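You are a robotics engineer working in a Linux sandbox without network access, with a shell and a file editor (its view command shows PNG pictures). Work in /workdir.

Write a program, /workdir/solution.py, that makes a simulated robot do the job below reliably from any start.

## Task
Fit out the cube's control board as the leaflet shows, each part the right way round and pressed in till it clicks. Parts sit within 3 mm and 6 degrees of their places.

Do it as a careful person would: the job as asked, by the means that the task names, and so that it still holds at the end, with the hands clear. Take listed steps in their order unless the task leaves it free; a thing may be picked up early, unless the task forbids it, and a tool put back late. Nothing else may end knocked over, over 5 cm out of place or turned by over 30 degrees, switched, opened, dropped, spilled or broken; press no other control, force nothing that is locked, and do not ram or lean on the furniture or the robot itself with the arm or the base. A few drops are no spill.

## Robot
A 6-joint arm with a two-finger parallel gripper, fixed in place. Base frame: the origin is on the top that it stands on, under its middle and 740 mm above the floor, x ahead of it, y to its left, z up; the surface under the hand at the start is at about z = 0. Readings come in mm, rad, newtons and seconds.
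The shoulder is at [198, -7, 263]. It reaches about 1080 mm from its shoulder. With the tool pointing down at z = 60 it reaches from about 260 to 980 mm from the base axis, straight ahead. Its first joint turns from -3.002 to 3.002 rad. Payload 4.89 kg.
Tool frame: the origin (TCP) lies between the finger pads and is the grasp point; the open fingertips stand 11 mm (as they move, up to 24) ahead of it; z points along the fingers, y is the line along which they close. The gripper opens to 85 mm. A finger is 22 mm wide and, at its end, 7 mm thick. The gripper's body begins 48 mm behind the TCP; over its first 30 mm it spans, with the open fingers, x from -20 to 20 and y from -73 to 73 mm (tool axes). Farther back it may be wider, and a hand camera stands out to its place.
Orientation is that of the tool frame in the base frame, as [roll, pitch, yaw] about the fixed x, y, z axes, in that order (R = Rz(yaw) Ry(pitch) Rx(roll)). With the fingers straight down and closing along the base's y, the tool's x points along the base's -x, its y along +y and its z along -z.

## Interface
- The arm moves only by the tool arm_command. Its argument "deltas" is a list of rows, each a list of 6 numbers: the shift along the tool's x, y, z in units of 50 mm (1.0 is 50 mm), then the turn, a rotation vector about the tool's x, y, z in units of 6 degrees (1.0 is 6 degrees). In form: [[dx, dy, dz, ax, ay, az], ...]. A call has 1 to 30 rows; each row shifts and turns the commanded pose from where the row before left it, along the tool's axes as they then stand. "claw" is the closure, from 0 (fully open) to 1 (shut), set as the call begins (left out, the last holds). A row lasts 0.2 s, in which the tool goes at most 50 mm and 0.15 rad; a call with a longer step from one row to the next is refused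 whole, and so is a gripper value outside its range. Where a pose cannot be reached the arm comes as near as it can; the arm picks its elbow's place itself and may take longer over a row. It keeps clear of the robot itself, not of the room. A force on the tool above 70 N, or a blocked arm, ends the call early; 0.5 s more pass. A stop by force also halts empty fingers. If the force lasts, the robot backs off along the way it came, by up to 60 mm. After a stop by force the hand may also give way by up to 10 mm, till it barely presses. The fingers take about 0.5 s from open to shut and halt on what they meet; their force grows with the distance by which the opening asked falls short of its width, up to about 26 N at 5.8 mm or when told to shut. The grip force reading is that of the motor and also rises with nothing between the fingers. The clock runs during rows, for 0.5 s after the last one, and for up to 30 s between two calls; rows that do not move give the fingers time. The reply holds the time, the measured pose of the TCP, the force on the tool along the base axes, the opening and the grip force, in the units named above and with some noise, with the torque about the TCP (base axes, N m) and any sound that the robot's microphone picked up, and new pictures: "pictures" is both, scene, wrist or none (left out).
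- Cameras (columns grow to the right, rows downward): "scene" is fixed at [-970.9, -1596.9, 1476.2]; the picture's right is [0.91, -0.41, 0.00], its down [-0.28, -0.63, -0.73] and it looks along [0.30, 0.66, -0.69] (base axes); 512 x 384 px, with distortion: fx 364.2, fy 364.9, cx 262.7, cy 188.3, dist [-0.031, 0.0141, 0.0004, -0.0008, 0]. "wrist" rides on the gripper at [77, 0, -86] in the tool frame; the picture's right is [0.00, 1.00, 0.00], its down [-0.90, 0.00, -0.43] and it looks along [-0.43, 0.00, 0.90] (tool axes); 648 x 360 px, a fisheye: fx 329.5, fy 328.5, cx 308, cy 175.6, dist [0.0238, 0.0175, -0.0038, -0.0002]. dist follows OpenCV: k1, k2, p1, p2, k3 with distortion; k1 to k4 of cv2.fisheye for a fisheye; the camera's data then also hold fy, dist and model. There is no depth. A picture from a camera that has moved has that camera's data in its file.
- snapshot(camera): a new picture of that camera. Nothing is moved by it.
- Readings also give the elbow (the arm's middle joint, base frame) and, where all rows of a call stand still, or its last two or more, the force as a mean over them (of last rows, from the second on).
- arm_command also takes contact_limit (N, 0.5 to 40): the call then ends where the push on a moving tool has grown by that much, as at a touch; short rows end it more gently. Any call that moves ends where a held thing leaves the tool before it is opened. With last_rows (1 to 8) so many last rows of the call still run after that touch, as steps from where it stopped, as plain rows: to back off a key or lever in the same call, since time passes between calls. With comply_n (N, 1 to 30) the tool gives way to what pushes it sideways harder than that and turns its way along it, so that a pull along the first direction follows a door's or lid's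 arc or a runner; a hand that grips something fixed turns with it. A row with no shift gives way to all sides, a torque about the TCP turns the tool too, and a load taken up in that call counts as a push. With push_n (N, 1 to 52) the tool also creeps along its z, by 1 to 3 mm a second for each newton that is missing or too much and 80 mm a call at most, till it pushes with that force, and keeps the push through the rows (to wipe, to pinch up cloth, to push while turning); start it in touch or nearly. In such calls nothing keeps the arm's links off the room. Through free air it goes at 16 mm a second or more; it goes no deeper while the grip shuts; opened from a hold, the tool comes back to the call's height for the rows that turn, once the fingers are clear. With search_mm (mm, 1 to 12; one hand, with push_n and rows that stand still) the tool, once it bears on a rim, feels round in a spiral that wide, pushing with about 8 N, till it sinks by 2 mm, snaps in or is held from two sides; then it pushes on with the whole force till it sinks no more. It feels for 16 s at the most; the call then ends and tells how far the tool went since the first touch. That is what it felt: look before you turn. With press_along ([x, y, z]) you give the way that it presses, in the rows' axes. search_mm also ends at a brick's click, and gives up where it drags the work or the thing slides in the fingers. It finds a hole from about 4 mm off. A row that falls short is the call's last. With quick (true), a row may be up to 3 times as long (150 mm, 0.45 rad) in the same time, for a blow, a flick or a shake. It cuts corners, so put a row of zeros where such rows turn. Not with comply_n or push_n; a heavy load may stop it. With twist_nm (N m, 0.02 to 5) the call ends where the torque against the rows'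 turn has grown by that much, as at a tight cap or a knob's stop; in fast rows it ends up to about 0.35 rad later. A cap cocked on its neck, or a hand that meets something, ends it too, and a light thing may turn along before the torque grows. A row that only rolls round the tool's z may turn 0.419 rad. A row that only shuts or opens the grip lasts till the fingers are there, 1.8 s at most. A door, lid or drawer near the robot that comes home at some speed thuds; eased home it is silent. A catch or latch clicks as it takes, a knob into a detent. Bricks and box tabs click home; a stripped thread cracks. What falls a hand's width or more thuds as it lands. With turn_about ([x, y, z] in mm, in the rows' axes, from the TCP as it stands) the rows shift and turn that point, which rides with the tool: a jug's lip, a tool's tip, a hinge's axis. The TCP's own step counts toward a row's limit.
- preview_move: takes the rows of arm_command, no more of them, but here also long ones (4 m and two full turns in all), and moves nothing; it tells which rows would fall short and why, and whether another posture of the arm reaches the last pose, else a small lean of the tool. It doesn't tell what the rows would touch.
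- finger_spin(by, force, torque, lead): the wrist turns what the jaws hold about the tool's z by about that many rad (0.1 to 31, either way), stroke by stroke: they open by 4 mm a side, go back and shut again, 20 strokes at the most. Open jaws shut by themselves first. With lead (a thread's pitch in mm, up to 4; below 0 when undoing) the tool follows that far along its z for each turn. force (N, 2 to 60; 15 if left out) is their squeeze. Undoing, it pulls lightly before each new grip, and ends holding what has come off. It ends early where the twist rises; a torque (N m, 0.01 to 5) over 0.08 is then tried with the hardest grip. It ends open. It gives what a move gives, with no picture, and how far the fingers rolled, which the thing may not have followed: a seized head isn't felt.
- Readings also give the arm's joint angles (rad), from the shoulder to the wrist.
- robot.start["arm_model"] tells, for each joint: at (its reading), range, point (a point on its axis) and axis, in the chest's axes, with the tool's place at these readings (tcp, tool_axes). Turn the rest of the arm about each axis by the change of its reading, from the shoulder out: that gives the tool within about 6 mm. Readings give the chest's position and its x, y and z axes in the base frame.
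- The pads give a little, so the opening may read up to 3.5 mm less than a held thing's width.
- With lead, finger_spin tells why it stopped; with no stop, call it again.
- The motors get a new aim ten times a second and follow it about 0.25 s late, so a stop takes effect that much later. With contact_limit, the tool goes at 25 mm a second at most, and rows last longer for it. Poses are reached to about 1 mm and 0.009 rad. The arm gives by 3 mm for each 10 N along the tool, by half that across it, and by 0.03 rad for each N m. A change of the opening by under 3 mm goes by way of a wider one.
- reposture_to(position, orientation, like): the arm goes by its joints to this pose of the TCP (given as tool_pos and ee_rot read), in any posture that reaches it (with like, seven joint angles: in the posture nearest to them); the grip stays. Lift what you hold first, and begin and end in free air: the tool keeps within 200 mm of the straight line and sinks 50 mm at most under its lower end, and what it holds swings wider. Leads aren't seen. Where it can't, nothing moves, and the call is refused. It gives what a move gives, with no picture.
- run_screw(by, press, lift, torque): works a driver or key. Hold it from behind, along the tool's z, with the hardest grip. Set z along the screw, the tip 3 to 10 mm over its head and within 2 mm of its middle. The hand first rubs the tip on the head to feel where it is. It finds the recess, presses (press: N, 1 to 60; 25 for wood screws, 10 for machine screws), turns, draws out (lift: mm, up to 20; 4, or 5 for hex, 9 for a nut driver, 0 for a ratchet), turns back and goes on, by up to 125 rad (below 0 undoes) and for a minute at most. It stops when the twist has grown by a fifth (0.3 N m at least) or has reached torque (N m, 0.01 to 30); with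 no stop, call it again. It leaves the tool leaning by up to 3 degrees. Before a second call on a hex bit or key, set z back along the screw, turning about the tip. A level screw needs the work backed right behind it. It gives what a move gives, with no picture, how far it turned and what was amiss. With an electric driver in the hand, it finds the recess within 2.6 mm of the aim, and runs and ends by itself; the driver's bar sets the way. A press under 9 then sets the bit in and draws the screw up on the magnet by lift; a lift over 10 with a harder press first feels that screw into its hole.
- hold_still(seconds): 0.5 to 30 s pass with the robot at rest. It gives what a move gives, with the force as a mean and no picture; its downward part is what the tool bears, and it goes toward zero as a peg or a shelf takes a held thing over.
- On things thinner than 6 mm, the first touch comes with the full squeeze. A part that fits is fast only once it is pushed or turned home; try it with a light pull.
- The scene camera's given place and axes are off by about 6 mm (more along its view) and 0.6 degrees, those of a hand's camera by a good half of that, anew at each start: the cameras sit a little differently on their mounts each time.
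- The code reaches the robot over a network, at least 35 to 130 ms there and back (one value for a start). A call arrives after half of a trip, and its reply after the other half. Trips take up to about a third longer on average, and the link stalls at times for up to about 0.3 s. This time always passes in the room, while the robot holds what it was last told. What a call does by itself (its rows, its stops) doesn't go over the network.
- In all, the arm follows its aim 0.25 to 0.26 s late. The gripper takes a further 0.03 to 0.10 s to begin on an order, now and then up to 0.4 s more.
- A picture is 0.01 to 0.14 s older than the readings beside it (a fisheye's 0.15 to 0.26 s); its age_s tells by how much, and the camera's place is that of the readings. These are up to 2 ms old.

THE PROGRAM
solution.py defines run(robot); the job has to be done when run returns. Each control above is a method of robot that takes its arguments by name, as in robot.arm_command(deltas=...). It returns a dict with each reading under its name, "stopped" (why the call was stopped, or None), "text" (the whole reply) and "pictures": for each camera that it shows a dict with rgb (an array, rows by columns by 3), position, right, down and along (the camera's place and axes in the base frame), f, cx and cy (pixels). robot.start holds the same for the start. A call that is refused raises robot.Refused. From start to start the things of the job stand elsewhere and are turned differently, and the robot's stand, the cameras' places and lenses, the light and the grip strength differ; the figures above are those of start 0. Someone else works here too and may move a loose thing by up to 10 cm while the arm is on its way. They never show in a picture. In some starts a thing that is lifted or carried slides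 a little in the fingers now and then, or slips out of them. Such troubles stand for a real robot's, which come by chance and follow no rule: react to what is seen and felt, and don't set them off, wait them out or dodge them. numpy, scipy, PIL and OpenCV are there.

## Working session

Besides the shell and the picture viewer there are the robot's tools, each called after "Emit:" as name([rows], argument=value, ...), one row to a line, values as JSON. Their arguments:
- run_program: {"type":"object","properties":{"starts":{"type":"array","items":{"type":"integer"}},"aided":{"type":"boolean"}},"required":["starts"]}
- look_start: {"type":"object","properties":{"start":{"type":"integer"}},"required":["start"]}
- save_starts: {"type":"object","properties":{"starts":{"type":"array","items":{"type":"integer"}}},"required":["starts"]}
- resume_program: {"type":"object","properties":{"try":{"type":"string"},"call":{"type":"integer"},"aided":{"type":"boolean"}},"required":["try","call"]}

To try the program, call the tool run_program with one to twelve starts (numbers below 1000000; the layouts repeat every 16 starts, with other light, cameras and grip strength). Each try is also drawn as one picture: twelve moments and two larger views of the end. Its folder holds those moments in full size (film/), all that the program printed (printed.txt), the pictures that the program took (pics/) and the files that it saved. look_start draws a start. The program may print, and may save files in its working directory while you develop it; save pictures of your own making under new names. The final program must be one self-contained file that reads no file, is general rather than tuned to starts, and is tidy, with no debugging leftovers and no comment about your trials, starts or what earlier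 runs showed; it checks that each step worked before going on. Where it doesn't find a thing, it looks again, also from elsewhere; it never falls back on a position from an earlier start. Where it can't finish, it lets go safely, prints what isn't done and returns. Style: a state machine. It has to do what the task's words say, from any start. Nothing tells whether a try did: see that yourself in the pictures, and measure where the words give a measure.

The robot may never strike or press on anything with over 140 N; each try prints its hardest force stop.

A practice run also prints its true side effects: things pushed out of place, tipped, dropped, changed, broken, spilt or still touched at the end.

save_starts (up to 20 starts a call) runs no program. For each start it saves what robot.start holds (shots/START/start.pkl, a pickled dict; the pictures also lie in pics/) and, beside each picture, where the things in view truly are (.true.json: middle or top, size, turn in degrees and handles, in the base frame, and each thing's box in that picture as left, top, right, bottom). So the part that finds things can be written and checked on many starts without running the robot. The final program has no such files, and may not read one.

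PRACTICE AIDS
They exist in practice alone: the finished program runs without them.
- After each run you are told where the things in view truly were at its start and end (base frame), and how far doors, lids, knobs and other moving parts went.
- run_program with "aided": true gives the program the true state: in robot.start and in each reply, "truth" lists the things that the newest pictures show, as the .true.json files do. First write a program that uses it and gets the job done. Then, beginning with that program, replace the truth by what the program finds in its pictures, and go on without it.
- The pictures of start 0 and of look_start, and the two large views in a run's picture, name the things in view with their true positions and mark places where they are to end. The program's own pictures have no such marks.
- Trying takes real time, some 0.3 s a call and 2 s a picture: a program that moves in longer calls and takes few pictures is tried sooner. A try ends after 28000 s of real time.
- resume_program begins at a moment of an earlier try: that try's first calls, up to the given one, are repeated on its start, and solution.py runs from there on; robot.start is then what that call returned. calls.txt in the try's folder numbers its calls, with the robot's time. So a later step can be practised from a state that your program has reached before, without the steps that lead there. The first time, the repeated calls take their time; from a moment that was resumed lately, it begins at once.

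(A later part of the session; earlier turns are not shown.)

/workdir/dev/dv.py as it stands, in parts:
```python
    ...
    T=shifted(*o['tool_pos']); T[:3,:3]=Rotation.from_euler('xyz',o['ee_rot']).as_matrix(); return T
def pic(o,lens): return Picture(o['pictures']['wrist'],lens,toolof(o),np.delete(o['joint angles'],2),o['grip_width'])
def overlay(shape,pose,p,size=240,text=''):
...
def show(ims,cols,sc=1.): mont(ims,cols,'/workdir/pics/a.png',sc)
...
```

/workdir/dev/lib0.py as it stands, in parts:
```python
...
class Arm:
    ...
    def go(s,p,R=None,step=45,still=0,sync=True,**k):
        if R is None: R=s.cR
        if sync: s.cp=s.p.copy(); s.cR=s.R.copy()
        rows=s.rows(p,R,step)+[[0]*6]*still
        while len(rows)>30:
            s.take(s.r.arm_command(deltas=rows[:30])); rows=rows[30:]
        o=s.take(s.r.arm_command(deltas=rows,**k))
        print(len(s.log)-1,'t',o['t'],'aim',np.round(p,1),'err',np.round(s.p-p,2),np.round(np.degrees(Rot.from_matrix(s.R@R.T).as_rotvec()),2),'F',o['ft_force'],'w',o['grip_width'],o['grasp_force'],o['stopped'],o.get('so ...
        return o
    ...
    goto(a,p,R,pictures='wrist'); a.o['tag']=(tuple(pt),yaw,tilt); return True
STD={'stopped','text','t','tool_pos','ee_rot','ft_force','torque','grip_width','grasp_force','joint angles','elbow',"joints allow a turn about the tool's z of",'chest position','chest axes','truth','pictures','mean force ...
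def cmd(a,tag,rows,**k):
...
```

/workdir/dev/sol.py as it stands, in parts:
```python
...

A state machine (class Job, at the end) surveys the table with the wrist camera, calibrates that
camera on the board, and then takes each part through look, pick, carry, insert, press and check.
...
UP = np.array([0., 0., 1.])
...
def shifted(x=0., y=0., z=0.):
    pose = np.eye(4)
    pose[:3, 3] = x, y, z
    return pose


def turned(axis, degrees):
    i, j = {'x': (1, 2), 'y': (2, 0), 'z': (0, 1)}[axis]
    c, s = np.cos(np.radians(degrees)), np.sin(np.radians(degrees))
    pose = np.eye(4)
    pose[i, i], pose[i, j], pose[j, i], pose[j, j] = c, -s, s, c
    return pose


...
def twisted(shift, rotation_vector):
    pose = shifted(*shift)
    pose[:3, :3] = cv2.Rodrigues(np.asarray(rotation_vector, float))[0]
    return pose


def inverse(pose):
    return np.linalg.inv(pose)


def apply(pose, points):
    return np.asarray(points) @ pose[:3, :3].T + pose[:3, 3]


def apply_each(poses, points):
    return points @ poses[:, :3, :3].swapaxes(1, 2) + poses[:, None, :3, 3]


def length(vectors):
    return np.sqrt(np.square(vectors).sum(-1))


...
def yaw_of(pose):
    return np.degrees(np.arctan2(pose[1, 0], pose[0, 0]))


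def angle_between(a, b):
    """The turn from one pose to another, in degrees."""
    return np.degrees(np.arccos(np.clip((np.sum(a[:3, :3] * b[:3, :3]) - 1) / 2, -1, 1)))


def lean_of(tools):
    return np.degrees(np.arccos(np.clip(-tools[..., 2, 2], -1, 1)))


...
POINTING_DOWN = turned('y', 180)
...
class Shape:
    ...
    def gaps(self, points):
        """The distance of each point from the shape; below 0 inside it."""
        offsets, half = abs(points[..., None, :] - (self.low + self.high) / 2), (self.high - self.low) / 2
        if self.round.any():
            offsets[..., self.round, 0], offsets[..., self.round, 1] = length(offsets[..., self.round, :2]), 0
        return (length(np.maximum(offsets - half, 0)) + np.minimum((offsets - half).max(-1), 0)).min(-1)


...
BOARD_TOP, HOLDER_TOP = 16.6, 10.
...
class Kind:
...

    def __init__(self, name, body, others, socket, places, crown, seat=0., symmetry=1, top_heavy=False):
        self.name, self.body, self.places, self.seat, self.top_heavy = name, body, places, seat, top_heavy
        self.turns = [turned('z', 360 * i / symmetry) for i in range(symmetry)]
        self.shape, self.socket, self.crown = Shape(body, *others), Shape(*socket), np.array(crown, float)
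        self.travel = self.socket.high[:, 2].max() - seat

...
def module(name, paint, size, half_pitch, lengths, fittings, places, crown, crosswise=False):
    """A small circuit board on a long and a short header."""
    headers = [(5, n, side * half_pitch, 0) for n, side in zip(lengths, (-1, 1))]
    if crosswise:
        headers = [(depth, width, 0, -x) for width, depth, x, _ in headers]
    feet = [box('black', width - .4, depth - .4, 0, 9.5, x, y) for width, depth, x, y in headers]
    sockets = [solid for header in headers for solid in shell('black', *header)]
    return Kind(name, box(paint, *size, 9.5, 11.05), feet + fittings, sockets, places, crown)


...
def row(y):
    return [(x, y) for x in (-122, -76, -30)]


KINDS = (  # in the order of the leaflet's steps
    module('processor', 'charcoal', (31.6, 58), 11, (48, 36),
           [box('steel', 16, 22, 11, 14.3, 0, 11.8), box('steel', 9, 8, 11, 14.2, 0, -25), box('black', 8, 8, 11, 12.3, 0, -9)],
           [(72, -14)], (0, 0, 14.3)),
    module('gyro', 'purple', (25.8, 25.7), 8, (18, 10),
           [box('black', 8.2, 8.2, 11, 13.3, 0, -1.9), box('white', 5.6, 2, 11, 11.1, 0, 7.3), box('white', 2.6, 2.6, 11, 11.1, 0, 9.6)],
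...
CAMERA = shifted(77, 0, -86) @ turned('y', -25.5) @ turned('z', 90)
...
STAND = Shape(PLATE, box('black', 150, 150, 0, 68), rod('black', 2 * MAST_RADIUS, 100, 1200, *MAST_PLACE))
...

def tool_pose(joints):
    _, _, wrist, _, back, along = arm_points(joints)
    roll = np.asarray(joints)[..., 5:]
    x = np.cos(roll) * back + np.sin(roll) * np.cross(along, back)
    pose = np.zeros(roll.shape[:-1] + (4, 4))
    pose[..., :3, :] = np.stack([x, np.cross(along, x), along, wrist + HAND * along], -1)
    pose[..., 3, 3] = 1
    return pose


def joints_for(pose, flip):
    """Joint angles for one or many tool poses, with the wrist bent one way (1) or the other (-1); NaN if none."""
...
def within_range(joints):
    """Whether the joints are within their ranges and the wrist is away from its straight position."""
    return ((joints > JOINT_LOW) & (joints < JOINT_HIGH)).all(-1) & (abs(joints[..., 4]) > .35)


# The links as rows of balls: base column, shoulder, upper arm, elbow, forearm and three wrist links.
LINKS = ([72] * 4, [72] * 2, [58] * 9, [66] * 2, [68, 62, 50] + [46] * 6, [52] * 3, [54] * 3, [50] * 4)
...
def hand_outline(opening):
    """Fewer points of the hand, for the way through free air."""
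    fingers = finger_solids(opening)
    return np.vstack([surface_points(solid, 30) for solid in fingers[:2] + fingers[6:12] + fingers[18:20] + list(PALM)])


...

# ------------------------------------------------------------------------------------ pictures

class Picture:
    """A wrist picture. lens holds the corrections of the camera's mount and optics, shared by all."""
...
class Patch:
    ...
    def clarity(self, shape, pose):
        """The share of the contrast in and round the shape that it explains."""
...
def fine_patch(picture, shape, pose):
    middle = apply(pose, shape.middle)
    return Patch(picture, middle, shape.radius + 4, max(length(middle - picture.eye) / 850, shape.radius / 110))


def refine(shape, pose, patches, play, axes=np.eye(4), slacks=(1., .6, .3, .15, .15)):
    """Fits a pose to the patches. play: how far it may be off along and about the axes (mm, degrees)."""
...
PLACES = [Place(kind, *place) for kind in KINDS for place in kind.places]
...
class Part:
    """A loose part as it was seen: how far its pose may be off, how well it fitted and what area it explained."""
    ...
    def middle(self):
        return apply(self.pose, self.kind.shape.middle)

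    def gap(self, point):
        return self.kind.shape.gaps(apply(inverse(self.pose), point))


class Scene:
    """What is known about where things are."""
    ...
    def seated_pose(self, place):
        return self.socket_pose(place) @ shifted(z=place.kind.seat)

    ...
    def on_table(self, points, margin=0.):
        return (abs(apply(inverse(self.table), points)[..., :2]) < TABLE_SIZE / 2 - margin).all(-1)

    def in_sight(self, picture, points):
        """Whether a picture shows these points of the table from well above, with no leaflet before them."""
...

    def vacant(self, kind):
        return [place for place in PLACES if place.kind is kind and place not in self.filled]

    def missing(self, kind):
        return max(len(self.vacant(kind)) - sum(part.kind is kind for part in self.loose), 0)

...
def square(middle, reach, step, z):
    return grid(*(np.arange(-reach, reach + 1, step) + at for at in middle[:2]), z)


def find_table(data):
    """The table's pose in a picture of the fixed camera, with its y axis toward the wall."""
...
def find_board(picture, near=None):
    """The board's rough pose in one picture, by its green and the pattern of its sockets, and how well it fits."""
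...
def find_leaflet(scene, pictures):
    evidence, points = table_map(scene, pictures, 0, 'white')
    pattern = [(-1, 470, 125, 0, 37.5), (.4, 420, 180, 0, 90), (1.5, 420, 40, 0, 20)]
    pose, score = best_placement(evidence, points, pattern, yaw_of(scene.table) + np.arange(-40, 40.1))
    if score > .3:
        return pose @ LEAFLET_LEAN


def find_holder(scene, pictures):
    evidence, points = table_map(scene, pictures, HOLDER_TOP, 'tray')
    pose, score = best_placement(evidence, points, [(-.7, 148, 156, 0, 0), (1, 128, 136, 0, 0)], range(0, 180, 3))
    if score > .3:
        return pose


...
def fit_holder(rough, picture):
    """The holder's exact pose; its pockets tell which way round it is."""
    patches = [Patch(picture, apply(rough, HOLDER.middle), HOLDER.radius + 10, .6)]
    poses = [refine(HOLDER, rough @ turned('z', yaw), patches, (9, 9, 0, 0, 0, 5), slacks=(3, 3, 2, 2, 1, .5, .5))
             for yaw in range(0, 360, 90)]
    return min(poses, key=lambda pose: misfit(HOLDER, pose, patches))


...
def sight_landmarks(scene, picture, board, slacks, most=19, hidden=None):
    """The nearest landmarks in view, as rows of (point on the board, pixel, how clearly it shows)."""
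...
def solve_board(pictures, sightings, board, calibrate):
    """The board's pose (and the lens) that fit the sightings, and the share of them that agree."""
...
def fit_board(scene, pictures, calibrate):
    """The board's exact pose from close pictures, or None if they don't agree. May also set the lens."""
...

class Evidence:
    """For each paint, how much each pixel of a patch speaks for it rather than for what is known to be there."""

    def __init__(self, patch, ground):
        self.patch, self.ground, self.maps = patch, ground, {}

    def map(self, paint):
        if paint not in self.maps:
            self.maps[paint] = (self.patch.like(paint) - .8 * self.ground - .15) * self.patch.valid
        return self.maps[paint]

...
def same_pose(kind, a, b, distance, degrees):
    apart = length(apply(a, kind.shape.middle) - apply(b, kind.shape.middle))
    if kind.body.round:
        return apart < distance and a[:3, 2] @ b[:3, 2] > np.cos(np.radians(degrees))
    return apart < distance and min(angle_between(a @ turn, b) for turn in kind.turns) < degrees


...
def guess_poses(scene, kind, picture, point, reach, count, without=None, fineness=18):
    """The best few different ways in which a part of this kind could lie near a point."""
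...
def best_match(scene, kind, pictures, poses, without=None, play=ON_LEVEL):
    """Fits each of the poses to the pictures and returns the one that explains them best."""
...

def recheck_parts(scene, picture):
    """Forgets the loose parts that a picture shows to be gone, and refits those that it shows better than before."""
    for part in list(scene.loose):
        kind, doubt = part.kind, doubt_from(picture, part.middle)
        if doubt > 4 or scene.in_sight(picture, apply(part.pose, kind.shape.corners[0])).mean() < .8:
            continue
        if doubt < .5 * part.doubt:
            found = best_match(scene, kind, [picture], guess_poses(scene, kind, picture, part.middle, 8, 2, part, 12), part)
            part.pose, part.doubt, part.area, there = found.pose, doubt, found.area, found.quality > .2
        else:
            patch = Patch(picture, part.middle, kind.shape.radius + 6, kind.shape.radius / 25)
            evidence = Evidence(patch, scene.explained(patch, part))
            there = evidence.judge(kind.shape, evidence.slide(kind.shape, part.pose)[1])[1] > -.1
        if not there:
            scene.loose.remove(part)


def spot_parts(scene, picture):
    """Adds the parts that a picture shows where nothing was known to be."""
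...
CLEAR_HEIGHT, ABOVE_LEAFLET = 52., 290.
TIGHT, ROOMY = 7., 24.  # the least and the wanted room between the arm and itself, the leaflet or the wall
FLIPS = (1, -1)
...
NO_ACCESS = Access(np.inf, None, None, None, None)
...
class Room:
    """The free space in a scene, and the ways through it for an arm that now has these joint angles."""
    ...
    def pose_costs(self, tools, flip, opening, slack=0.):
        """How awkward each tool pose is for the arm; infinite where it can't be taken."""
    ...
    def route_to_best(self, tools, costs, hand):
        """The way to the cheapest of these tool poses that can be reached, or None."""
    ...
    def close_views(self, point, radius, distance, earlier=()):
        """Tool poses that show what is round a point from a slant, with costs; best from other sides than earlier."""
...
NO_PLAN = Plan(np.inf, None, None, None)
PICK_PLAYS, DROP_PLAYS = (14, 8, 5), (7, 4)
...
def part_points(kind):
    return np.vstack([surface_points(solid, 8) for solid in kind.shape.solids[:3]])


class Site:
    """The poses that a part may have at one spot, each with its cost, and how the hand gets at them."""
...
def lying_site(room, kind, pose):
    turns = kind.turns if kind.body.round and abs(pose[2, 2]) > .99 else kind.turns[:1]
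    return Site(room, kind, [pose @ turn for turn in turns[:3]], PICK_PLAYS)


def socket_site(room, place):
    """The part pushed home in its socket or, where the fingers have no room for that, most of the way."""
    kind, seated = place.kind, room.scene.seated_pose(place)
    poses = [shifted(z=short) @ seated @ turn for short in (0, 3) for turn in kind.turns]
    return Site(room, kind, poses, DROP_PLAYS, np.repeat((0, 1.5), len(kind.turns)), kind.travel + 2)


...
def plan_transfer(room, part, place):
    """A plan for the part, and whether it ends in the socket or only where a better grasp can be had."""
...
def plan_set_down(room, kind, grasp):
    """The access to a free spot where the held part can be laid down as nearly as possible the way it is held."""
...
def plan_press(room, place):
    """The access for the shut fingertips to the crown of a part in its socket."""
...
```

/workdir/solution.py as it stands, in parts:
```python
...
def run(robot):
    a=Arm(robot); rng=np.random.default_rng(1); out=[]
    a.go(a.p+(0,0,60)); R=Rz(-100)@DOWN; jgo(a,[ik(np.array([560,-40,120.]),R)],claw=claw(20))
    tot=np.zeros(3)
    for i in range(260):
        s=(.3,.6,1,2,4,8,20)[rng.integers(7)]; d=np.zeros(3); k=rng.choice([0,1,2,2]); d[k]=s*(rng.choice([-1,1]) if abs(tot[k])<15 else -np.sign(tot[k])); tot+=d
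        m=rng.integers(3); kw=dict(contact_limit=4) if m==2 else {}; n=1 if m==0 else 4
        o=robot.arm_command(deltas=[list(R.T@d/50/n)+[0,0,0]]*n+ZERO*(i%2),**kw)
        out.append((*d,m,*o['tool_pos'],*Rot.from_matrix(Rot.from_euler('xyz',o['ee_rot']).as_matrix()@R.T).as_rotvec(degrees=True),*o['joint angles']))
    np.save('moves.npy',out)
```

```bash
cd /workdir; cat > src/80_arm.py <<'E'


# ------------------------------------------------------------------------------ moving the arm

class Setback(Exception):
    """A step didn't have the effect that it should have had."""


class Arm:
    """The robot's controls and its latest readings."""

    def __init__(self, robot):
        self.robot, self.lens, self.latched = robot, np.zeros(10), False
        self.read(robot.start)

    def read(self, reply):
        self.tool = shifted(*reply['tool_pos'])
        self.tool[:3, :3] = Rotation.from_euler('xyz', reply['ee_rot']).as_matrix()
        readings = np.delete(reply['joint angles'], 2)
        joints = joints_for(self.tool, np.sign(readings[4]))
        self.joints = joints if abs(joints - readings).max() < .1 else readings
        self.opening, self.force = reply['grip_width'], np.array(reply.get('mean force', reply['ft_force']))
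        self.stopped, self.fell_short = reply['stopped'], any(key.startswith('out of reach') for key in reply)
        heard = str(reply.get('heard', ''))
        if 'snap' in heard or 'pop' in heard:
            self.latched = heard.rfind('snap') > heard.rfind('pop')
        if 'wrist' in reply['pictures']:
            self.picture = Picture(reply['pictures']['wrist'], self.lens, self.tool, self.joints, self.opening)

    def rows_along(self, tools, step):
        rows, here = [], self.tool
        for tool in tools:
            change, here = inverse(here) @ tool, tool
            turn = Rotation.from_matrix(change[:3, :3]).as_rotvec()
            count = int(max(length(change[:3, 3]) / step, length(turn) / .148)) + 1
            for i in range(count):
                shift = Rotation.from_rotvec(-turn * i / count).apply(change[:3, 3])
                rows.append((np.r_[shift / 50, np.degrees(turn) / 6] / count).tolist())
        return rows

    def move(self, tools, step=48., limit=None, opening=None, look=False):
        """Goes through these poses, step mm to a row. With a limit (N) it stops at a touch, and tells whether it did."""
        tools, options = list(tools), {}
        if limit:
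            options['contact_limit'] = float(limit)
        if opening is not None:
            options['claw'] = float(np.clip(1 - opening / 85, 0, 1))
        while True:
            count = max(n for n in range(min(len(tools), 28) + 1) if len(self.rows_along(tools[:n], step)) <= 28)
            rows, tools = self.rows_along(tools[:max(count, 1)], step)[:28], tools[count:]
            if not tools and (look or not rows):
                rows += [[0.] * 6] * 2
            self.read(self.robot.arm_command(deltas=rows, pictures='wrist' if look and not tools else 'none', **options))
            if self.fell_short or self.stopped and not (limit and 'as much as was asked' in self.stopped):
                raise Setback(self.stopped or 'the arm fell short of a pose')
            if self.stopped or not tools:
                return bool(self.stopped)

    def shift(self, vector, **options):
        return self.move([shifted(*vector) @ self.tool], **options)

    def look(self):
        self.move([], look=True)
        return self.picture
E
cat > src/90_job.py <<'E'


# ----------------------------------------------------------------------------- the state machine

STIFFNESS = 2.7  # N for each mm that the arm gives
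MOST_SETBACKS = 10  # for one place


class Job:
    """Each state is a method that does one step, checks it and returns the next state."""

    def __init__(self, robot):
        self.arm, self.scene = Arm(robot), Scene()
        self.random = np.random.default_rng(0)
        self.overviews, self.close_ups, self.trail = [], [], []
        self.setbacks, self.tight = Counter(), TIGHT
        self.cells = self.unseen = self.place = self.part = self.plan = self.held = None
        self.to_socket, self.inspections = False, 0

    def run(self):
        state = self.orient
        while state:
            try:
                state = state()
            except (Setback, self.arm.robot.Refused) as setback:
                print(f'{state.__name__}: {setback}')
                self.setbacks[self.place] += 1
                state = self.recover if self.setbacks[self.place] < MOST_SETBACKS + 5 else self.finish

    # ---- moves that several states use

    def room(self):
        return Room(self.scene, self.arm.joints, self.part, self.tight)

    def hand(self, opening=None):
        """The outline of the hand, at its widest on the way to this opening, and of what it holds."""
        outline = hand_outline(min(round(max(self.arm.opening, opening or 0)), 85))
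        return outline if self.held is None else np.vstack([outline, apply(self.held, part_points(self.part.kind))])

    def view(self, tools, costs):
        """Takes a picture from the best of these poses."""
        opening = 85 if self.held is None else None
        route = self.room().route_to_best(tools, costs, self.hand(opening))
        if route is None:
            raise Setback('there is no free way to a place to look from')
        self.arm.move(route, opening=opening, look=True)
        return self.arm.picture

    def view_of(self, point, radius, distance, earlier=()):
        return self.view(*self.room().close_views(point, radius, distance, earlier))

    def approach(self, access, opening=None, look=True):
        """Goes through free air to where an access begins."""
        route = self.room().route(joints_for(shifted(*access.way[0]) @ access.tool, access.flip), self.hand(opening))
        if route is None:
            raise Setback('there is no free way')
        self.arm.move(route, opening=opening, look=look)
        if self.arm.joints[4] * access.flip < 0:
            raise Setback('the wrist is bent the wrong way')

    def descend(self, access, tool, height):
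        """Follows an access, ready to stop at a touch, till this high above the tool pose."""
        for shift in [*access.way[1:-2], height * UP]:
            self.trail.append(self.arm.tool)
            if self.arm.move([shifted(*shift) @ tool], step=5, limit=6):
                raise Setback('the hand met something on its way down')

    def withdraw(self, look=False):
        """Goes straight up, and back into free air the way that the hand came."""
        trail, self.trail = self.trail[::-1], []
        rise = (trail[0] - self.arm.tool)[2, 3] if trail else CLEAR_HEIGHT - apply(self.arm.tool, self.hand())[:, 2].min()
        if trail or look or rise > 3:
            self.arm.move([shifted(z=max(rise, 0)) @ self.arm.tool] + trail, step=20, look=look)

    def suspect(self, point):
        """Marks the table round a point as worth another look."""
        self.unseen = np.maximum(self.unseen, 4 * np.exp(-(length(self.cells[:, :2] - point[:2]) / 120) ** 2))

    def overview(self):
        """Takes a picture of as much of the unseen table as can be had; None if there is nothing left to see."""
        def share_seen(picture):
            return scene.in_sight(picture, self.cells) * np.clip((680 - length(self.cells - picture.eye)) / 200, 0, .9)

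        scene, arm, tools = self.scene, self.arm, []
        for cell in self.random.choice(self.cells, 1200, p=self.unseen / self.unseen.sum()):
            slant = twisted((0, 0, 0), (*self.random.normal(0, .35, 2), 0)) @ turned('z', self.random.uniform(0, 360))
            tools.append(shifted(*cell) @ slant @ POINTING_DOWN @ turned('y', 18) @ shifted(*-CAMERA[:3, 3]))
            tools[-1][:3, 3] += self.random.uniform(250, 520) * slant[:3, 2]
        room, tools = self.room(), np.array(tools)
        free = np.min([room.pose_costs(tools, flip, 85, -8) for flip in FLIPS], 0) < 4
        tools = tools[free & (apply_each(tools, hand_outline(85))[..., 2].min(1) > room.floor)][:120]
        gains = np.array([self.unseen @ share_seen(Picture(arm.picture.data, arm.lens, tool, posture_for(tool), 85)) for tool in tools])
        if gains.max(initial=0) < 1.5:
            return None
        picture = self.view(tools, 15 * (1 - gains / gains.max()))
        self.unseen *= 1 - share_seen(picture)
        return picture

    def take_in(self, picture):
        recheck_parts(self.scene, picture, self.part)
        spot_parts(self.scene, picture)

    # ---- the states

    def orient(self):
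        """Finds the table, and with it the wall, in the fixed camera's picture."""
        robot, scene = self.arm.robot, self.scene
        reply = robot.snapshot(camera='scene') if self.setbacks else robot.start
        scene.table = find_table(reply['pictures']['scene'])
        if scene.table is None:
            raise Setback('the table is not to be seen')
        cells = square(scene.table[:3, 3], 720, 20, 8).reshape(-1, 3)
        self.cells = cells[scene.on_table(cells, 20) & (STAND.gaps(cells + 76 * UP) > -10)]
        self.unseen = np.where(scene.on_table(self.cells, 90), 1, .3)
        return self.survey

    def survey(self):
        """Looks over the table from high up till the board and the leaflet are known."""
        scene, picture = self.scene, self.overview()
        if picture is None or len(self.overviews) > 20:
            self.unseen[:] = 1
            raise Setback('the board or the leaflet is not to be seen')
        self.overviews.append((picture, *find_board(picture)))
        pictures, boards, scores = zip(*self.overviews)
        if self.unseen.mean() > .16 and len(pictures) < 6 or max(scores) < .5:
            return self.survey
        scene.board, scene.leaflet = boards[np.argmax(scores)], find_leaflet(scene, pictures)
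        return self.survey if scene.leaflet is None else self.calibrate

    def calibrate(self):
        """Looks at the board from four sides to learn how the camera sits, then takes stock of the table."""
        scene, pictures = self.scene, []
        for x, y in ((-50, 10), (50, -10), (-50, -10), (50, 10)):
            pictures.append(self.view_of(apply(scene.board, (x, y, BOARD_TOP)), 60, 185, pictures))
        board = fit_board(scene, pictures, calibrate=True)
        if board is None:
            scene.board = find_board(pictures[-1])[0]
            raise Setback('the views of the board do not agree')
        overviews = [picture for picture, _, _ in self.overviews]
        scene.board, leaflet, holder = board, find_leaflet(scene, overviews + pictures), find_holder(scene, overviews)
        if leaflet is not None:
            scene.leaflet = leaflet
        if holder is not None:
            pictures.append(self.view_of(holder[:3, 3], 50, 250))
            scene.holder = fit_holder(holder, pictures[-1])
        for picture in overviews + pictures:
            self.take_in(picture)
        return self.choose

    def choose(self):
        """Takes the next place of the leaflet's order, and a part for it."""
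        scene, self.part, self.close_ups = self.scene, None, []
        self.place = next((place for place in PLACES if place not in scene.filled and self.setbacks[place] < MOST_SETBACKS), None)
        if self.place is None:
            return self.inspect
        parts = [part for part in scene.loose if part.kind is self.place.kind]
        if not parts:
            return self.search
        self.part = min(parts, key=lambda part: 30 * self.setbacks[part] - scene.room_round(part))
        return self.look

    def search(self):
        picture = self.overview()
        if picture is None or self.unseen.mean() < .01:
            self.unseen[:] = 1
            self.setbacks[self.place] += 4
            raise Setback(f'no {self.place.kind.name} is to be seen')
        self.take_in(picture)
        return self.choose

    def look(self):
        """Sees from close by how the part lies, and what is round it."""
        part = self.part
        self.close_ups.append(self.view_of(part.middle, part.kind.shape.radius, 175, self.close_ups))
        self.locate()
        return self.make_plan

    def locate(self):
        """Fits the part to its close-ups; one that isn't there any more is forgotten."""
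        part, self.close_ups = self.part, self.close_ups[-3:]
        found = locate_part(self.scene, part, self.close_ups)
        if found.quality > .25:
            part.pose, part.doubt, part.area = found.pose, found.doubt, found.area
        else:
            self.scene.loose.remove(part)
            self.suspect(part.middle)
        self.take_in(self.close_ups[-1])
        if part not in self.scene.loose:
            raise Setback(f'the {part.kind.name} is not where it was seen')

    def make_plan(self):
        self.plan, self.to_socket = plan_transfer(self.room(), self.part, self.place)
        if self.plan is NO_PLAN:
            self.setbacks[self.place] += 2
            raise Setback(f'the {self.part.kind.name} cannot be grasped as it lies')
        return self.pick

    def pick(self):
        arm, part, grasp, access = self.arm, self.part, self.plan.grasp, self.plan.pick
        self.approach(access, access.opening)
        planned = part.pose
        self.close_ups.append(arm.picture)
        self.locate()
        if not same_pose(part.kind, part.pose, planned, 2, 5):
            self.setbacks[self.place] += .5
            return self.make_plan if self.setbacks[self.place] < MOST_SETBACKS else self.choose
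        tool = part.pose @ inverse(planned) @ access.tool
        self.descend(access, tool, 4)
        if grasp.height:
            arm.move([tool], step=2, limit=4)
        else:
            arm.move([shifted(z=-2) @ tool], step=.6, limit=2)
        if abs(arm.tool - tool)[2, 3] > 2:
            raise Setback('the fingers did not get down beside the part')
        arm.move([], opening=0)
        if not -3.5 < arm.opening - grasp.width < 1.5:
            arm.move([], opening=max(access.opening, arm.opening + 4))
            raise Setback('the fingers did not close on the part')
        self.scene.loose.remove(part)
        self.held = between_pads(part.kind, inverse(arm.tool) @ part.pose)
        self.withdraw(look=True)
        self.check_hold()
        return self.carry if self.to_socket else self.set_down

    def check_hold(self):
        """Sees how the part sits in the fingers."""
        held = locate_held(self.part.kind, self.held, self.arm.picture)
        if held is None or self.arm.opening < self.plan.grasp.width - 3.5:
            raise Setback('the part is not in the fingers as it was')
        self.held = held

    def grasp_now(self):
        return self.plan.grasp._replace(tool=inverse(self.held))

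    def carry(self):
        """Brings the part over its socket, and sees whether the board and the part are still where they were."""
        for attempt in range(4):
            access = socket_site(self.room(), self.place).access(self.grasp_now(), np.sign(self.arm.joints[4]))
            if access is NO_ACCESS:
                raise Setback('the socket cannot be reached with the part held like this')
            start = shifted(*access.way[0]) @ access.tool
            if attempt and length((start - self.arm.tool)[:3, 3]) < 8 and angle_between(start, self.arm.tool) < 4:
                self.plan = self.plan._replace(drop=access)
                return self.insert
            self.approach(access)
            self.check_hold()
            self.follow_board()
        raise Setback('the part does not come to rest over its socket')

    def follow_board(self):
        """Brings the board's pose up to date from the latest picture or, if it has been moved, from a wider view."""
        def in_hand():
            return None if self.held is None else Part(self.part.kind, self.arm.tool @ self.held)

        scene, views = self.scene, []
        board = track_board(scene, self.arm.picture, scene.board, in_hand())
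        while board is None and len(views) < 3:
            views.append(self.view_of(scene.board[:3, 3], 100, 300, views))
            board = track_board(scene, views[-1], find_board(views[-1])[0], in_hand(), rough=True)
        if board is None:
            raise Setback('the board is not to be seen')
        scene.board = board

    def insert(self):
        """Feels for the socket's mouth with light touches, then pushes the part in."""
        arm, kind, access = self.arm, self.part.kind, self.plan.drop
        seat = self.scene.seated_pose(self.place)[2, 3]
        at_rim = shifted(z=seat + kind.travel - (access.tool @ self.held)[2, 3]) @ access.tool
        self.descend(access, at_rim, 2)
        arm.latched = False
        offsets = square((0, 0), 2.5, .25, 0).reshape(-1, 3)
        belief, fits = (1 + length(offsets) ** 2) ** -2, np.exp(-(cdist(offsets, offsets) / .7) ** 2)
        for attempt in range(12):
            aim = shifted(*offsets[(fits @ belief).argmax()]) @ at_rim
            arm.move([shifted(z=1.5) @ aim, shifted(z=-3.5) @ aim], step=.8, limit=3)
            if (at_rim - arm.tool)[2, 3] > 2.2:
                break
            belief *= 1 - .9 * np.exp(-(length((offsets - (arm.tool - at_rim)[:3, 3])[:, :2]) / .7) ** 2)
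            arm.shift(UP * max((at_rim - arm.tool)[2, 3] + 1.5, 1.5))
        else:
            raise Setback(f'the {kind.name} does not enter its socket')
        if not arm.latched and not kind.stiff:
            arm.shift(-UP * ((arm.tool - access.tool)[2, 3] + 10 / STIFFNESS), step=1, limit=10)
        return self.release

    def let_go(self, opening):
        """Takes the load off the fingers, opens them and withdraws."""
        arm = self.arm
        if arm.force[2] > 4:
            arm.shift(UP * (arm.force[2] - 2.5) / STIFFNESS)
        self.part.pose, self.held = arm.tool @ self.held, None
        arm.move([], opening=opening)

    def release(self):
        self.let_go(self.plan.drop.opening)
        self.withdraw(look=True)
        return self.check

    def set_down(self):
        """Lays the part on the table, where it can be grasped anew."""
        arm, part = self.arm, self.part
        access = NO_ACCESS
        if not self.to_socket:
            stage = lying_site(self.room(), part.kind, self.plan.drop.tool @ inverse(self.plan.grasp.tool))
            access, self.to_socket = stage.access(self.grasp_now(), self.plan.drop.flip), True
        if access is NO_ACCESS:
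            access = plan_set_down(self.room(), part.kind, self.grasp_now())
        if access is NO_ACCESS:
            raise Setback('there is no spot to lay the part on')
        self.approach(access, look=False)
        self.descend(access, access.tool, 4)
        arm.move([shifted(z=-5) @ access.tool], step=.6, limit=2)
        self.let_go(access.opening)
        part.doubt = 3
        self.scene.loose.append(part)
        self.withdraw()
        self.setbacks[self.place] += .5
        self.close_ups = []
        return self.look if self.setbacks[self.place] < MOST_SETBACKS else self.choose

    def check(self):
        """Sees whether the part stands in its socket; it is done once it has clicked."""
        scene, part, place = self.scene, self.part, self.place
        self.follow_board()
        if not stands_in_socket(scene, place, self.arm.picture):
            part.doubt = 3
            scene.loose.append(part)
            raise Setback(f'the {part.kind.name} does not stand in its socket')
        if not self.arm.latched:
            return self.press
        scene.filled.add(place)
        print(f'The {part.kind.name} is in.')
        return self.choose

    def press(self):
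        """Presses the part home with the shut fingertips, no harder than it takes."""
        arm, access = self.arm, plan_press(self.room(), self.place)
        if access is NO_ACCESS:
            raise Setback('there is no room to press the part home')
        self.approach(access, 0, look=False)
        self.descend(access, access.tool, self.place.kind.travel + 2)
        for force in (36, 40, 40) if self.place.kind.stiff else (12, 20, 30):
            arm.move([shifted(z=-force / STIFFNESS - 1) @ access.tool], step=1.2, limit=force)
            if arm.latched:
                break
        self.withdraw(look=True)
        if not arm.latched:
            self.setbacks[self.place] += 3
        return self.check if self.setbacks[self.place] < MOST_SETBACKS else self.choose

    def recover(self):
        """Gets the hand empty and into free air."""
        arm = self.arm
        self.setbacks[self.part] += self.part is not None
        if arm.fell_short:
            self.tight = min(self.tight + 4, ROOMY)
        if self.held is not None:
            arm.move([])
            if arm.opening < 3:
                self.suspect((arm.tool @ self.held)[:3, 3])
                self.held = None
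        self.withdraw()
        if self.held is not None:
            return self.set_down
        if self.scene.table is None:
            return self.orient
        return self.survey if self.scene.leaflet is None else self.choose if self.scene.loose or self.scene.filled else self.calibrate

    def inspect(self):
        """Looks over the whole board once more."""
        return self.finish

    def finish(self):
        print('Not done:', [place.kind.name for place in PLACES if place not in self.scene.filled])


def run(robot):
    Job(robot).run()
E
python - <<'E'
p='src/50_finding.py'; s=open(p).read()
s=s.replace('''def recheck_parts(scene, picture):''','''def locate_part(scene, part, pictures):
    """How a part really lies, by close pictures of where it is thought to be."""
    kind, poses = part.kind, []
    guesses = guess_poses(scene, kind, pictures[-1], part.middle, 12, 3, part)
    guesses = [part.pose] * (len(pictures) > 1) + guesses
    for pose in guesses + [guesses[0] @ turned('z', 180)]:
        if not any(same_pose(kind, pose, other, 3, 20) for other in poses):
            poses.append(pose)
    found = best_match(scene, kind, pictures, poses, part)
    found.pose = min((found.pose @ turn for turn in kind.turns), key=lambda pose: angle_between(pose, part.pose))
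    return found


def between_pads(kind, held):
    """A part's pose in the tool frame once the fingers have centred it."""
    return shifted(y=-apply(held, kind.shape.corners[0].mean(0))[1]) @ held


def locate_held(kind, held, picture):
    """The pose in the tool frame of a part that was last held like this, or None if it doesn't show."""
    shape, tool = kind.shape, picture.tool
    patch = fine_patch(picture, shape, tool @ held)
    pose = refine(shape, tool @ held, [patch], (1, .3, .5, .5, 1.5, 1), tool)
    return inverse(tool) @ pose if patch.clarity(shape, pose) > .5 else None


def stands_in_socket(scene, place, picture):
    shape, seated = place.kind.shape, scene.seated_pose(place)
    found = best_match(scene, place.kind, [picture], [seated, shifted(z=4) @ seated], play=(1, 1, 2, 3, 3, 3))
    return found.quality > 0 and same_pose(place.kind, found.pose, shifted(z=2) @ seated, 5, 8)


def recheck_parts(scene, picture, but=None):''')
s=s.replace("if doubt > 4 or scene.in_sight","if part is but or doubt > 4 or scene.in_sight")
s=s.replace('''class Evidence:''','''def track_board(scene, picture, board, hidden=None, rough=False):
    """The exact pose of a board that is about here, or None if the picture doesn't show it so."""
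    for slacks in ((2, 1.5, 1, .5), (1, .5, .2, .15))[not rough:]:
        sightings = sight_landmarks(scene, picture, board, slacks, 19 if rough else 8, hidden)
        if len(sightings) < 2:
            return None
        board, _, share = solve_board([picture], [sightings], board, calibrate=False)
    return board if share > .6 else None


class Evidence:''')
s=s.replace('''    def vacant(self''','''    def room_round(self, part):
        return min([40] + [other.gap(part.middle) for other in self.loose if other is not part])

    def vacant(self''')
open(p,'w').write(s)
p='src/30_body.py'; s=open(p).read()
s=s.replace('''# The links as rows''','''def posture_for(pose):
    joints = joints_for(pose, 1)
    return joints if within_range(joints) else joints_for(pose, -1)


# The links as rows''')
open(p,'w').write(s)
p='src/20_things.py'; s=open(p).read()
s=s.replace("top_heavy=False):","top_heavy=False, stiff=False):").replace("self.seat, self.top_heavy = name, body, places, seat, top_heavy","self.seat = name, body, places, seat\n        self.top_heavy, self.stiff = top_heavy, stiff").replace("sockets, places, crown)\n","sockets, places, crown, stiff=True)\n")
open(p,'w').write(s)
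p='src/70_grasps.py'; s=open(p).read()
s=s.replace('''    poses = [shifted(z=short) @ seated @ turn for short in (0, 3) for turn in kind.turns]
    return Site(room, kind, poses, DROP_PLAYS, np.repeat((0, 1.5), len(kind.turns)), kind.travel + 2)''','''    shorts, extras = ((3,), (0,)) if kind.stiff else ((0, 3), (0, 1.5))
    poses = [shifted(z=short) @ seated @ turn for short in shorts for turn in kind.turns]
    return Site(room, kind, poses, DROP_PLAYS, np.repeat(extras, len(kind.turns)), kind.travel + 2)''')
open(p,'w').write(s)
E
cat > dev/hook.py <<'E'


# ---- dev hooks
import pickle, time, traceback
LOG = []
def dprint(*a):
    open('dev.txt', 'a').write(' '.join(map(str, a)) + '\n')
def pz(T): return np.r_[T[:3, 3], np.degrees(Rotation.from_matrix(T[:3, :3]).as_rotvec())].round(1).tolist()
class Spy:
    def __init__(s, r): s.r = r; s.start = r.start; s.Refused = r.Refused; s.keep(r.start, {})
    def keep(s, o, k):
        LOG.append(dict(o, args=k, pictures={c: {a: b for a, b in p.items() if a != 'rgb'} | {'png': cv2.imencode('.png', p['rgb'])[1]} for c, p in o['pictures'].items()}))
        dprint('   ', len(LOG) - 1, o['t'], len(k.get('deltas', [])), 'L%g' % k['contact_limit'] if 'contact_limit' in k else '', o['tool_pos'], o.get('mean force', o['ft_force']), 'w', o['grip_width'], 'PIC' if o['pictures'] else '', (o['stopped'] or '')[:17 if 'as was asked' in (o['stopped'] or '') else 150], o.get('heard', ''), [v for a, v in o.items() if a.startswith('out of')] or '')
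        return o
    def __getattr__(s, n): return lambda **k: s.keep(getattr(s.r, n)(**k), k)
STATES = []
def spy_state(name):
    f = getattr(Job, name)
    @functools.wraps(f)
    def g(self):
        sc = self.scene
        dprint('==', name, self.place and (PLACES.index(self.place), self.place.kind.name), 'call', len(LOG) - 1, 'cpu', round(time.process_time()))
        STATES.append(dict(name=name, call=len(LOG) - 1, lens=self.arm.lens.copy(), table=sc.table, board=sc.board, holder=sc.holder, leaflet=sc.leaflet, held=self.held, joints=self.arm.joints,
                           loose=[(KINDS.index(p.kind), p.pose, p.doubt, p.quality, p.area) for p in sc.loose], filled=[PLACES.index(p) for p in sc.filled],
                           place=self.place and PLACES.index(self.place), part=self.part and (KINDS.index(self.part.kind), self.part.pose), pi=sc.loose.index(self.part) if self.part in sc.loose else None))
        try: r = f(self)
        except Setback as e: dprint('SETBACK', name, e); raise
        if name == 'make_plan':
            p = self.plan; dprint('plan', 'direct' if self.to_socket else 'STAGE', round(p.cost, 1), 'flip', p.pick.flip, 'lean', lean_of(p.pick.tool).round(), lean_of(p.drop.tool).round(), 'w', p.grasp.width, 'h', p.grasp.height, 'open', p.pick.opening, p.drop.opening, 'way', len(p.pick.way), len(p.drop.way))
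        if name == 'calibrate': dprint('lens', self.arm.lens.round(2), 'board', pz(sc.board), 'leaflet', pz(sc.leaflet), 'holder', sc.holder is not None and pz(sc.holder), 'n', len(sc.loose), 'missing', [k.name for k in KINDS if sc.missing(k)])
        return r
    setattr(Job, name, g)
for n in 'orient survey calibrate choose search look make_plan pick carry insert release set_down check press recover inspect finish'.split(): spy_state(n)
def spy_fn(name, fmt):
    f = globals()[name]
    def g(*a, **k):
        r = f(*a, **k); dprint('  ', name, None if r is None else fmt(r, *a)); return r
    globals()[name] = g
spy_fn('locate_part', lambda r, sc, part, P: (r.middle.round(1).tolist(), round(yaw_of(r.pose), 1), 'tilt', round(180 - lean_of(r.pose)), 'q', round(float(r.quality), 2), len(P)))
spy_fn('locate_held', lambda r, kind, held, *a: ((apply(r, kind.shape.middle) - apply(held, kind.shape.middle)).round(2).tolist(), pz(r @ inverse(held))[3:]))
spy_fn('track_board', lambda r, sc, p, b, *a: pz(inverse(b) @ r))
spy_fn('stands_in_socket', lambda r, *a: r)
ONLY = None
def run(robot):
    np.set_printoptions(legacy='1.25', suppress=True, linewidth=200)
    job = Job(Spy(robot))
    if ONLY:
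        for i, p in enumerate(PLACES):
            if i not in ONLY: job.setbacks[p] = 99
    try: job.run()
    except Exception: print(traceback.format_exc()[-900:])
    print('calls', len(LOG), 't', LOG[-1]['t'], 'cpu', round(time.process_time()))
    pickle.dump(LOG, open('log.pkl', 'wb')); pickle.dump(STATES, open('states.pkl', 'wb'))
E
./build.sh dev/hook.py && wc -l dev/sol.py
```

```text
1816 dev/sol.py
```

Emit:
run_program(starts=[0], aided=true)

```text
start 0: the program ran to its end; ended at 2064 s after 712 calls; force stops 0; side effects: none; picture: runs/014_start0/film.png
truly, at the start (base frame, mm): control board middle [300.0, -480.0, 19.0], turned -90.0 degrees; black processor module middle [224.0, -192.0, 7.0], turned 36.0 degrees; green regulator module middle [34.0, -428.0, 11.0], turned 64.0 degrees; purple gyro module middle [378.0, -272.0, 7.0], turned 97.0 degrees; blue radio module middle [328.0, -128.0, 7.0], turned -108.0 degrees; white display module middle [426.0, -91.0, 8.0], turned 124.0 degrees; red driver module middle [392.0, -195.0, 13.0], turned -21.0 degrees; red driver module middle [147.0, -234.0, 13.0], turned -48.0 degrees; red driver module middle [284.0, -265.0, 13.0], turned -58.0 degrees; yellow fuse middle [376.0, -700.0, 2.0], turned 127.0 degrees; yellow fuse middle [427.0, -414.0, 2.0], turned -37.0 degrees; yellow fuse middle [197.0, -713.0, 12.0], turned 106.0 degrees; green terminal block middle [80.0, -764.0, 12.0], turned 114.0 degrees; green terminal block middle [159.0, -713.0, 12.0], turned 11.0 degrees; green terminal block middle [444.0, -923.0, 7.0], turned -48.0 degrees; orange terminal block middle [184.0, -451.0, 7.0], turned 129.0 degrees
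truly, at the end (base frame, mm): control board middle [300.0, -480.0, 19.0], turned -90.0 degrees; black processor module middle [286.0, -552.0, 24.0], turned -90.0 degrees; green regulator module middle [310.0, -502.0, 34.0], turned -89.0 degrees; purple gyro module middle [246.0, -502.0, 23.0], turned -90.0 degrees; blue radio module middle [346.0, -601.0, 24.0], turned -90.0 degrees; white display module middle [252.0, -599.0, 24.0], turned -90.0 degrees; red driver module middle [291.0, -358.0, 29.0], turned -89.0 degrees; red driver module middle [292.0, -450.0, 29.0], turned -90.0 degrees; red driver module middle [291.0, -404.0, 29.0], turned -90.0 degrees; yellow fuse middle [336.0, -450.0, 30.0], turned 90.0 degrees; yellow fuse middle [335.0, -358.0, 30.0], turned 91.0 degrees; yellow fuse middle [335.0, -404.0, 27.0], turned -91.0 degrees; green terminal block middle [366.0, -404.0, 29.0], turned -89.0 degrees; green terminal block middle [366.0, -357.0, 29.0], turned -90.0 degrees; orange terminal block middle [367.0, -501.0, 29.0], turned -90.0 degrees; teal relay middle [362.0, -552.0, 30.0], turned -90.0 degrees
carry: the socket cannot be reached with the part held like this
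The processor is in.
pick: the part is not in the fingers as it was
pick: the part is not in the fingers as it was
pick: the part is not in the fingers as it was
pick: the part is not in the fingers as it was
The gyro is in.
check: the regulator does not stand in its socket
make_plan: the regulator cannot be grasped as it lies
make_plan: the regulator cannot be grasped as it lies
make_plan: the regulator cannot be grasped as it lies
check: the display does not stand in its socket
make_plan: the display cannot be grasped as it lies
make_plan: the display cannot be grasped as it lies
make_plan: the display cannot be grasped as it lies
insert: the radio does not enter its socket
check: the radio does not stand in its socket
make_plan: the radio cannot be grasped as it lies
make_plan: the radio cannot be grasped as it lies
make_plan: the radio cannot be grasped as it lies
The driver is in.
The driver is in.
insert: the driver does not enter its socket
The driver is in.
check: the fuse does not stand in its socket
make_plan: the fuse cannot be grasped as it lies
make_plan: the fuse cannot be grasped as it lies
make_plan: the fuse cannot be grasped as it lies
look: the fuse is not where it was seen
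insert: the fuse does not enter its socket
insert: the fuse does not enter its socket
The fuse is in.
insert: the fuse does not enter its socket
check: the fuse does not stand in its socket
look: the fuse is not where it was seen
look: the fuse is not where it was seen
look: the fuse is not where it was seen
look: the fuse is not where it was seen
look: the fuse is not where it was seen
look: the fuse is not where it was seen
look: the fuse is not where it was seen
look: the fuse is not where it was seen
make_plan: the green block cannot be grasped as it lies
The green block is in.
The green block is in.
make_plan: the green block cannot be grasped as it lies
make_plan: the green block cannot be grasped as it lies
make_plan: the green block cannot be grasped as it lies
make_plan: the green block cannot be grasped as it lies
insert: the relay does not enter its socket
insert: the relay does not enter its socket
The relay is in.
The orange block is in.
The knob is in.
pick: the part is not in the fingers as it was
The knob is in.
The knob is in.
Not done: ['regulator', 'display', 'radio', 'fuse', 'fuse', 'green block']
calls 713 t 2064.3 cpu 2541
```

```bash
cd /workdir; sed -n 1,135p runs/014_start0/dev.txt | cut -c1-130 | grep -v '^    [0-9]* [0-9.]* [0-9]*  \[.*[0-9] *$'
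```

```text
    0 0.0 0  [168.3, -528.1, 317.1] [-0.5, 0.2, -1.2] w 85.3 PIC   
== orient None call 0 cpu 0
== survey None call 0 cpu 1
    2 9.6 6  [379.4, -485.9, 344.5] [0.05, -0.11, 0.59] w 85.3 PIC   
== survey None call 2 cpu 3
    4 19.8 10  [121.2, -721.9, 325.7] [-0.32, -0.26, 0.09] w 85.3 PIC   
== survey None call 4 cpu 4
    6 31.5 17  [429.9, -225.6, 326.3] [0.08, 0.1, 0.04] w 85.3 PIC   
== survey None call 6 cpu 5
    7 38.4 25  [488.0, -699.5, 375.5] [-0.02, -0.49, 0.37] w 85.3 PIC   
== calibrate None call 7 cpu 8
    8 44.7 19  [326.6, -436.8, 93.0] [-0.25, 0.29, -0.14] w 85.3 PIC   
    9 48.4 14  [284.8, -560.0, 85.0] [-0.15, -0.3, 0.43] w 85.3 PIC   
    11 56.5 5  [292.0, -413.4, 91.9] [0.09, 0.49, -0.01] w 85.3 PIC   
    12 60.8 17  [298.4, -528.2, 89.6] [-0.22, -0.29, 0.33] w 85.3 PIC   
    13 72.8 13  [217.7, -730.2, 132.1] [0.05, -0.22, -0.09] w 85.3 PIC   
lens [ 0.62 -0.42  1.67 -0.52  0.16  0.46  0.07 -0.34 -0.25  0.05] board [299.8, -480.0, 0.0, -0.0, -0.0, -90.0] leaflet [464.0, -
== choose None call 13 cpu 25
== look (0, 'processor') call 13 cpu 25
    14 84.8 21  [192.7, -227.5, 102.8] [0.03, 0.17, -0.28] w 85.3 PIC   
   locate_part ([224.2, -191.9, 7.2], 35.9, 'tilt', 0, 'q', 0.61, 1)
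== make_plan (0, 'processor') call 14 cpu 26
plan direct 2.3 flip 1 lean 10.0 10.0 w 31.6 h 6.5 open 45.6 38.6 way 3 3
== pick (0, 'processor') call 14 cpu 27
    15 90.2 16  [227.3, -196.5, 83.7] [-0.03, -0.2, -0.11] w 46.0 PIC   
   locate_part ([224.4, -192.0, 7.1], 35.9, 'tilt', 0, 'q', 0.61, 2)
    16 95.2 10 L6 [227.7, -196.6, 35.8] [0.7, -0.3, 0.0] w 46.0    
    17 96.4 3 L4 [228.4, -197.7, 31.0] [0.0, 0.5, 0.1] w 46.0    
    19 99.4 6  [227.4, -196.0, 83.7] [-0.01, 0.16, -0.11] w 32.2 PIC   
   locate_held ([-0.1, 0.16, -0.01], [0.1, -0.2, 0.2])
== carry (0, 'processor') call 19 cpu 29
    20 106.2 30  [279.1, -551.3, 83.0] [-0.05, -0.21, -0.11] w 32.2 PIC   
   locate_held ([-0.22, 0.03, -0.04], [-0.8, -0.4, -0.3])
   track_board [-0.1, -0.1, 0.0, 0.0, 0.0, 0.1]
SETBACK carry the socket cannot be reached with the part held like this
== recover (0, 'processor') call 20 cpu 30
== set_down (0, 'processor') call 21 cpu 30
    23 114.6 10 L6 [120.2, -527.3, 34.8] [0.2, -0.1, -0.1] w 32.2    
    24 116.6 15 L2 [120.1, -527.4, 31.3] [-0.1, 0.5, 0.5] w 32.2  stopped in row 7:  
== look (0, 'processor') call 26 cpu 30
    27 121.6 8  [121.8, -509.1, 73.4] [0.19, -0.26, 0.22] w 85.1 PIC   
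   locate_part ([119.9, -520.4, 7.1], -0.2, 'tilt', 0, 'q', 0.68, 1)
== make_plan (0, 'processor') call 27 cpu 31
plan direct 0.8 flip 1 lean 0.0 0.0 w 58.0 h 2.5 open 72.0 65.0 way 3 3
== pick (0, 'processor') call 27 cpu 31
    28 126.7 15  [119.8, -521.5, 72.5] [-0.15, 0.02, -0.25] w 71.9 PIC   
   locate_part ([120.0, -520.3, 7.2], -0.1, 'tilt', 0, 'q', 0.64, 2)
    29 130.4 10 L6 [120.1, -520.4, 26.4] [0.4, -0.1, 0.8] w 71.9    
    30 131.6 3 L4 [119.9, -520.2, 21.0] [-0.7, 0.5, -0.9] w 71.9    
    32 134.6 6  [120.2, -521.9, 72.7] [-0.22, 0.3, -0.51] w 58.1 PIC   
   locate_held ([-0.4, 0.3, -0.07], [0.3, -0.6, 0.1])
== carry (0, 'processor') call 32 cpu 33
    33 139.6 21  [285.5, -550.2, 72.5] [0.15, -0.16, -0.27] w 58.1 PIC   
   locate_held ([0.04, -0.24, 0.01], [-0.4, 3.6, 0.5])
   track_board [0.0, 0.5, 0.0, 0.0, 0.0, -0.1]
== insert (0, 'processor') call 33 cpu 33
    34 141.8 6 L6 [286.1, -551.3, 47.2] [0.1, 0.3, -0.9] w 58.1    
    35 144.3 8 L3 [286.0, -550.9, 43.0] [0.2, -1.4, 0.2] w 58.1  stopped in row 8:  
== release (0, 'processor') call 35 cpu 33
    37 147.1 5  [285.3, -550.4, 73.0] [0.2, -0.06, 0.19] w 64.7 PIC   
== check (0, 'processor') call 37 cpu 33
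   track_board [0.2, 0.1, 0.0, 0.0, 0.0, 0.0]
   stands_in_socket True
== press (0, 'processor') call 37 cpu 34
    39 150.3 3 L6 [286.7, -552.1, 64.4] [0.0, 0.5, -0.1] w 0.0    
    40 154.9 20 L36 [286.7, -552.5, 53.8] [-3.1, 10.3, 32.6] w 0.0   snap 
    41 156.5 5  [285.5, -551.5, 63.2] [0.04, 0.03, 0.2] w 0.0 PIC   
== check (0, 'processor') call 41 cpu 34
   track_board [0.0, -0.1, 0.0, 0.0, 0.0, -0.0]
   stands_in_socket True
== choose (0, 'processor') call 41 cpu 34
== look (1, 'gyro') call 41 cpu 34
    42 160.6 14  [373.1, -261.8, 72.6] [0.73, 0.46, 0.02] w 85.2 PIC   
   locate_part ([377.9, -272.5, 6.6], 97.1, 'tilt', 0, 'q', 0.63, 1)
== make_plan (1, 'gyro') call 42 cpu 36
plan direct 1.1 flip 1 lean 10.0 10.0 w 25.7 h 4.5 open 39.7 32.7 way 3 3
== pick (1, 'gyro') call 42 cpu 36
    43 167.6 25  [377.3, -269.9, 82.3] [0.07, 0.07, -0.09] w 40.1 PIC   
   locate_part ([377.8, -272.3, 6.7], 96.7, 'tilt', 0, 'q', 0.62, 2)
    44 171.3 10 L6 [376.7, -269.9, 33.0] [0.1, 0.2, -0.1] w 40.1    
    45 172.3 2 L4 [378.0, -268.5, 30.4] [0.4, 0.1, 0.0] w 40.1    
    47 175.3 6  [376.8, -269.3, 81.4] [-0.33, -0.02, 0.07] w 25.6 PIC   
   locate_held None
SETBACK pick the part is not in the fingers as it was
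== recover (1, 'gyro') call 47 cpu 37
== set_down (1, 'gyro') call 48 cpu 37
    50 182.6 10 L6 [577.0, -18.9, 34.6] [-0.9, 0.5, 0.0] w 25.6    
    51 184.7 16 L2 [577.5, -17.9, 30.2] [-0.4, 0.7, -0.2] w 25.6  stopped in row 8:  
== look (1, 'gyro') call 53 cpu 37
    54 190.1 10  [585.3, -28.9, 71.3] [-0.3, -0.15, 0.06] w 84.9 PIC   
   locate_part ([580.0, -20.7, 6.6], 149.7, 'tilt', 0, 'q', 0.34, 1)
== make_plan (1, 'gyro') call 54 cpu 38
plan direct 1.1 flip 1 lean 10.0 10.0 w 25.7 h 4.5 open 39.7 32.7 way 3 3
== pick (1, 'gyro') call 54 cpu 38
    55 193.6 10  [577.8, -19.5, 82.8] [0.16, -0.32, 0.21] w 39.2 PIC   
   locate_part ([580.1, -20.6, 6.6], 149.5, 'tilt', 0, 'q', 0.34, 2)
    56 197.3 10 L6 [576.6, -18.5, 33.2] [0.1, -0.3, 0.1] w 39.2    
    57 198.3 2 L4 [577.6, -18.9, 30.6] [0.3, 0.5, 0.2] w 39.2    
    59 201.3 6  [577.4, -19.9, 82.8] [-0.18, -0.24, -0.14] w 25.9 PIC   
   locate_held None
SETBACK pick the part is not in the fingers as it was
== recover (1, 'gyro') call 59 cpu 40
== set_down (1, 'gyro') call 60 cpu 40
    62 207.2 10 L6 [579.1, -16.9, 35.6] [-0.5, 0.9, 0.6] w 25.9    
    63 209.9 17 L2 [579.5, -17.1, 30.8] [0.7, 0.1, 0.2] w 25.9  stopped in row 11  
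== look (1, 'gyro') call 65 cpu 40
    66 214.5 6  [585.7, -27.4, 73.1] [0.06, 0.04, -0.03] w 85.4 PIC   
   locate_part ([580.1, -19.1, 6.6], 119.7, 'tilt', 0, 'q', 0.34, 1)
== make_plan (1, 'gyro') call 66 cpu 41
plan direct 1.1 flip 1 lean 10.0 10.0 w 25.7 h 4.5 open 39.7 32.7 way 3 3
== pick (1, 'gyro') call 66 cpu 41
    67 217.4 6  [578.6, -17.1, 81.4] [-0.05, -0.33, 0.03] w 39.7 PIC   
   locate_part ([580.3, -18.8, 6.6], 119.4, 'tilt', 0, 'q', 0.34, 2)
```

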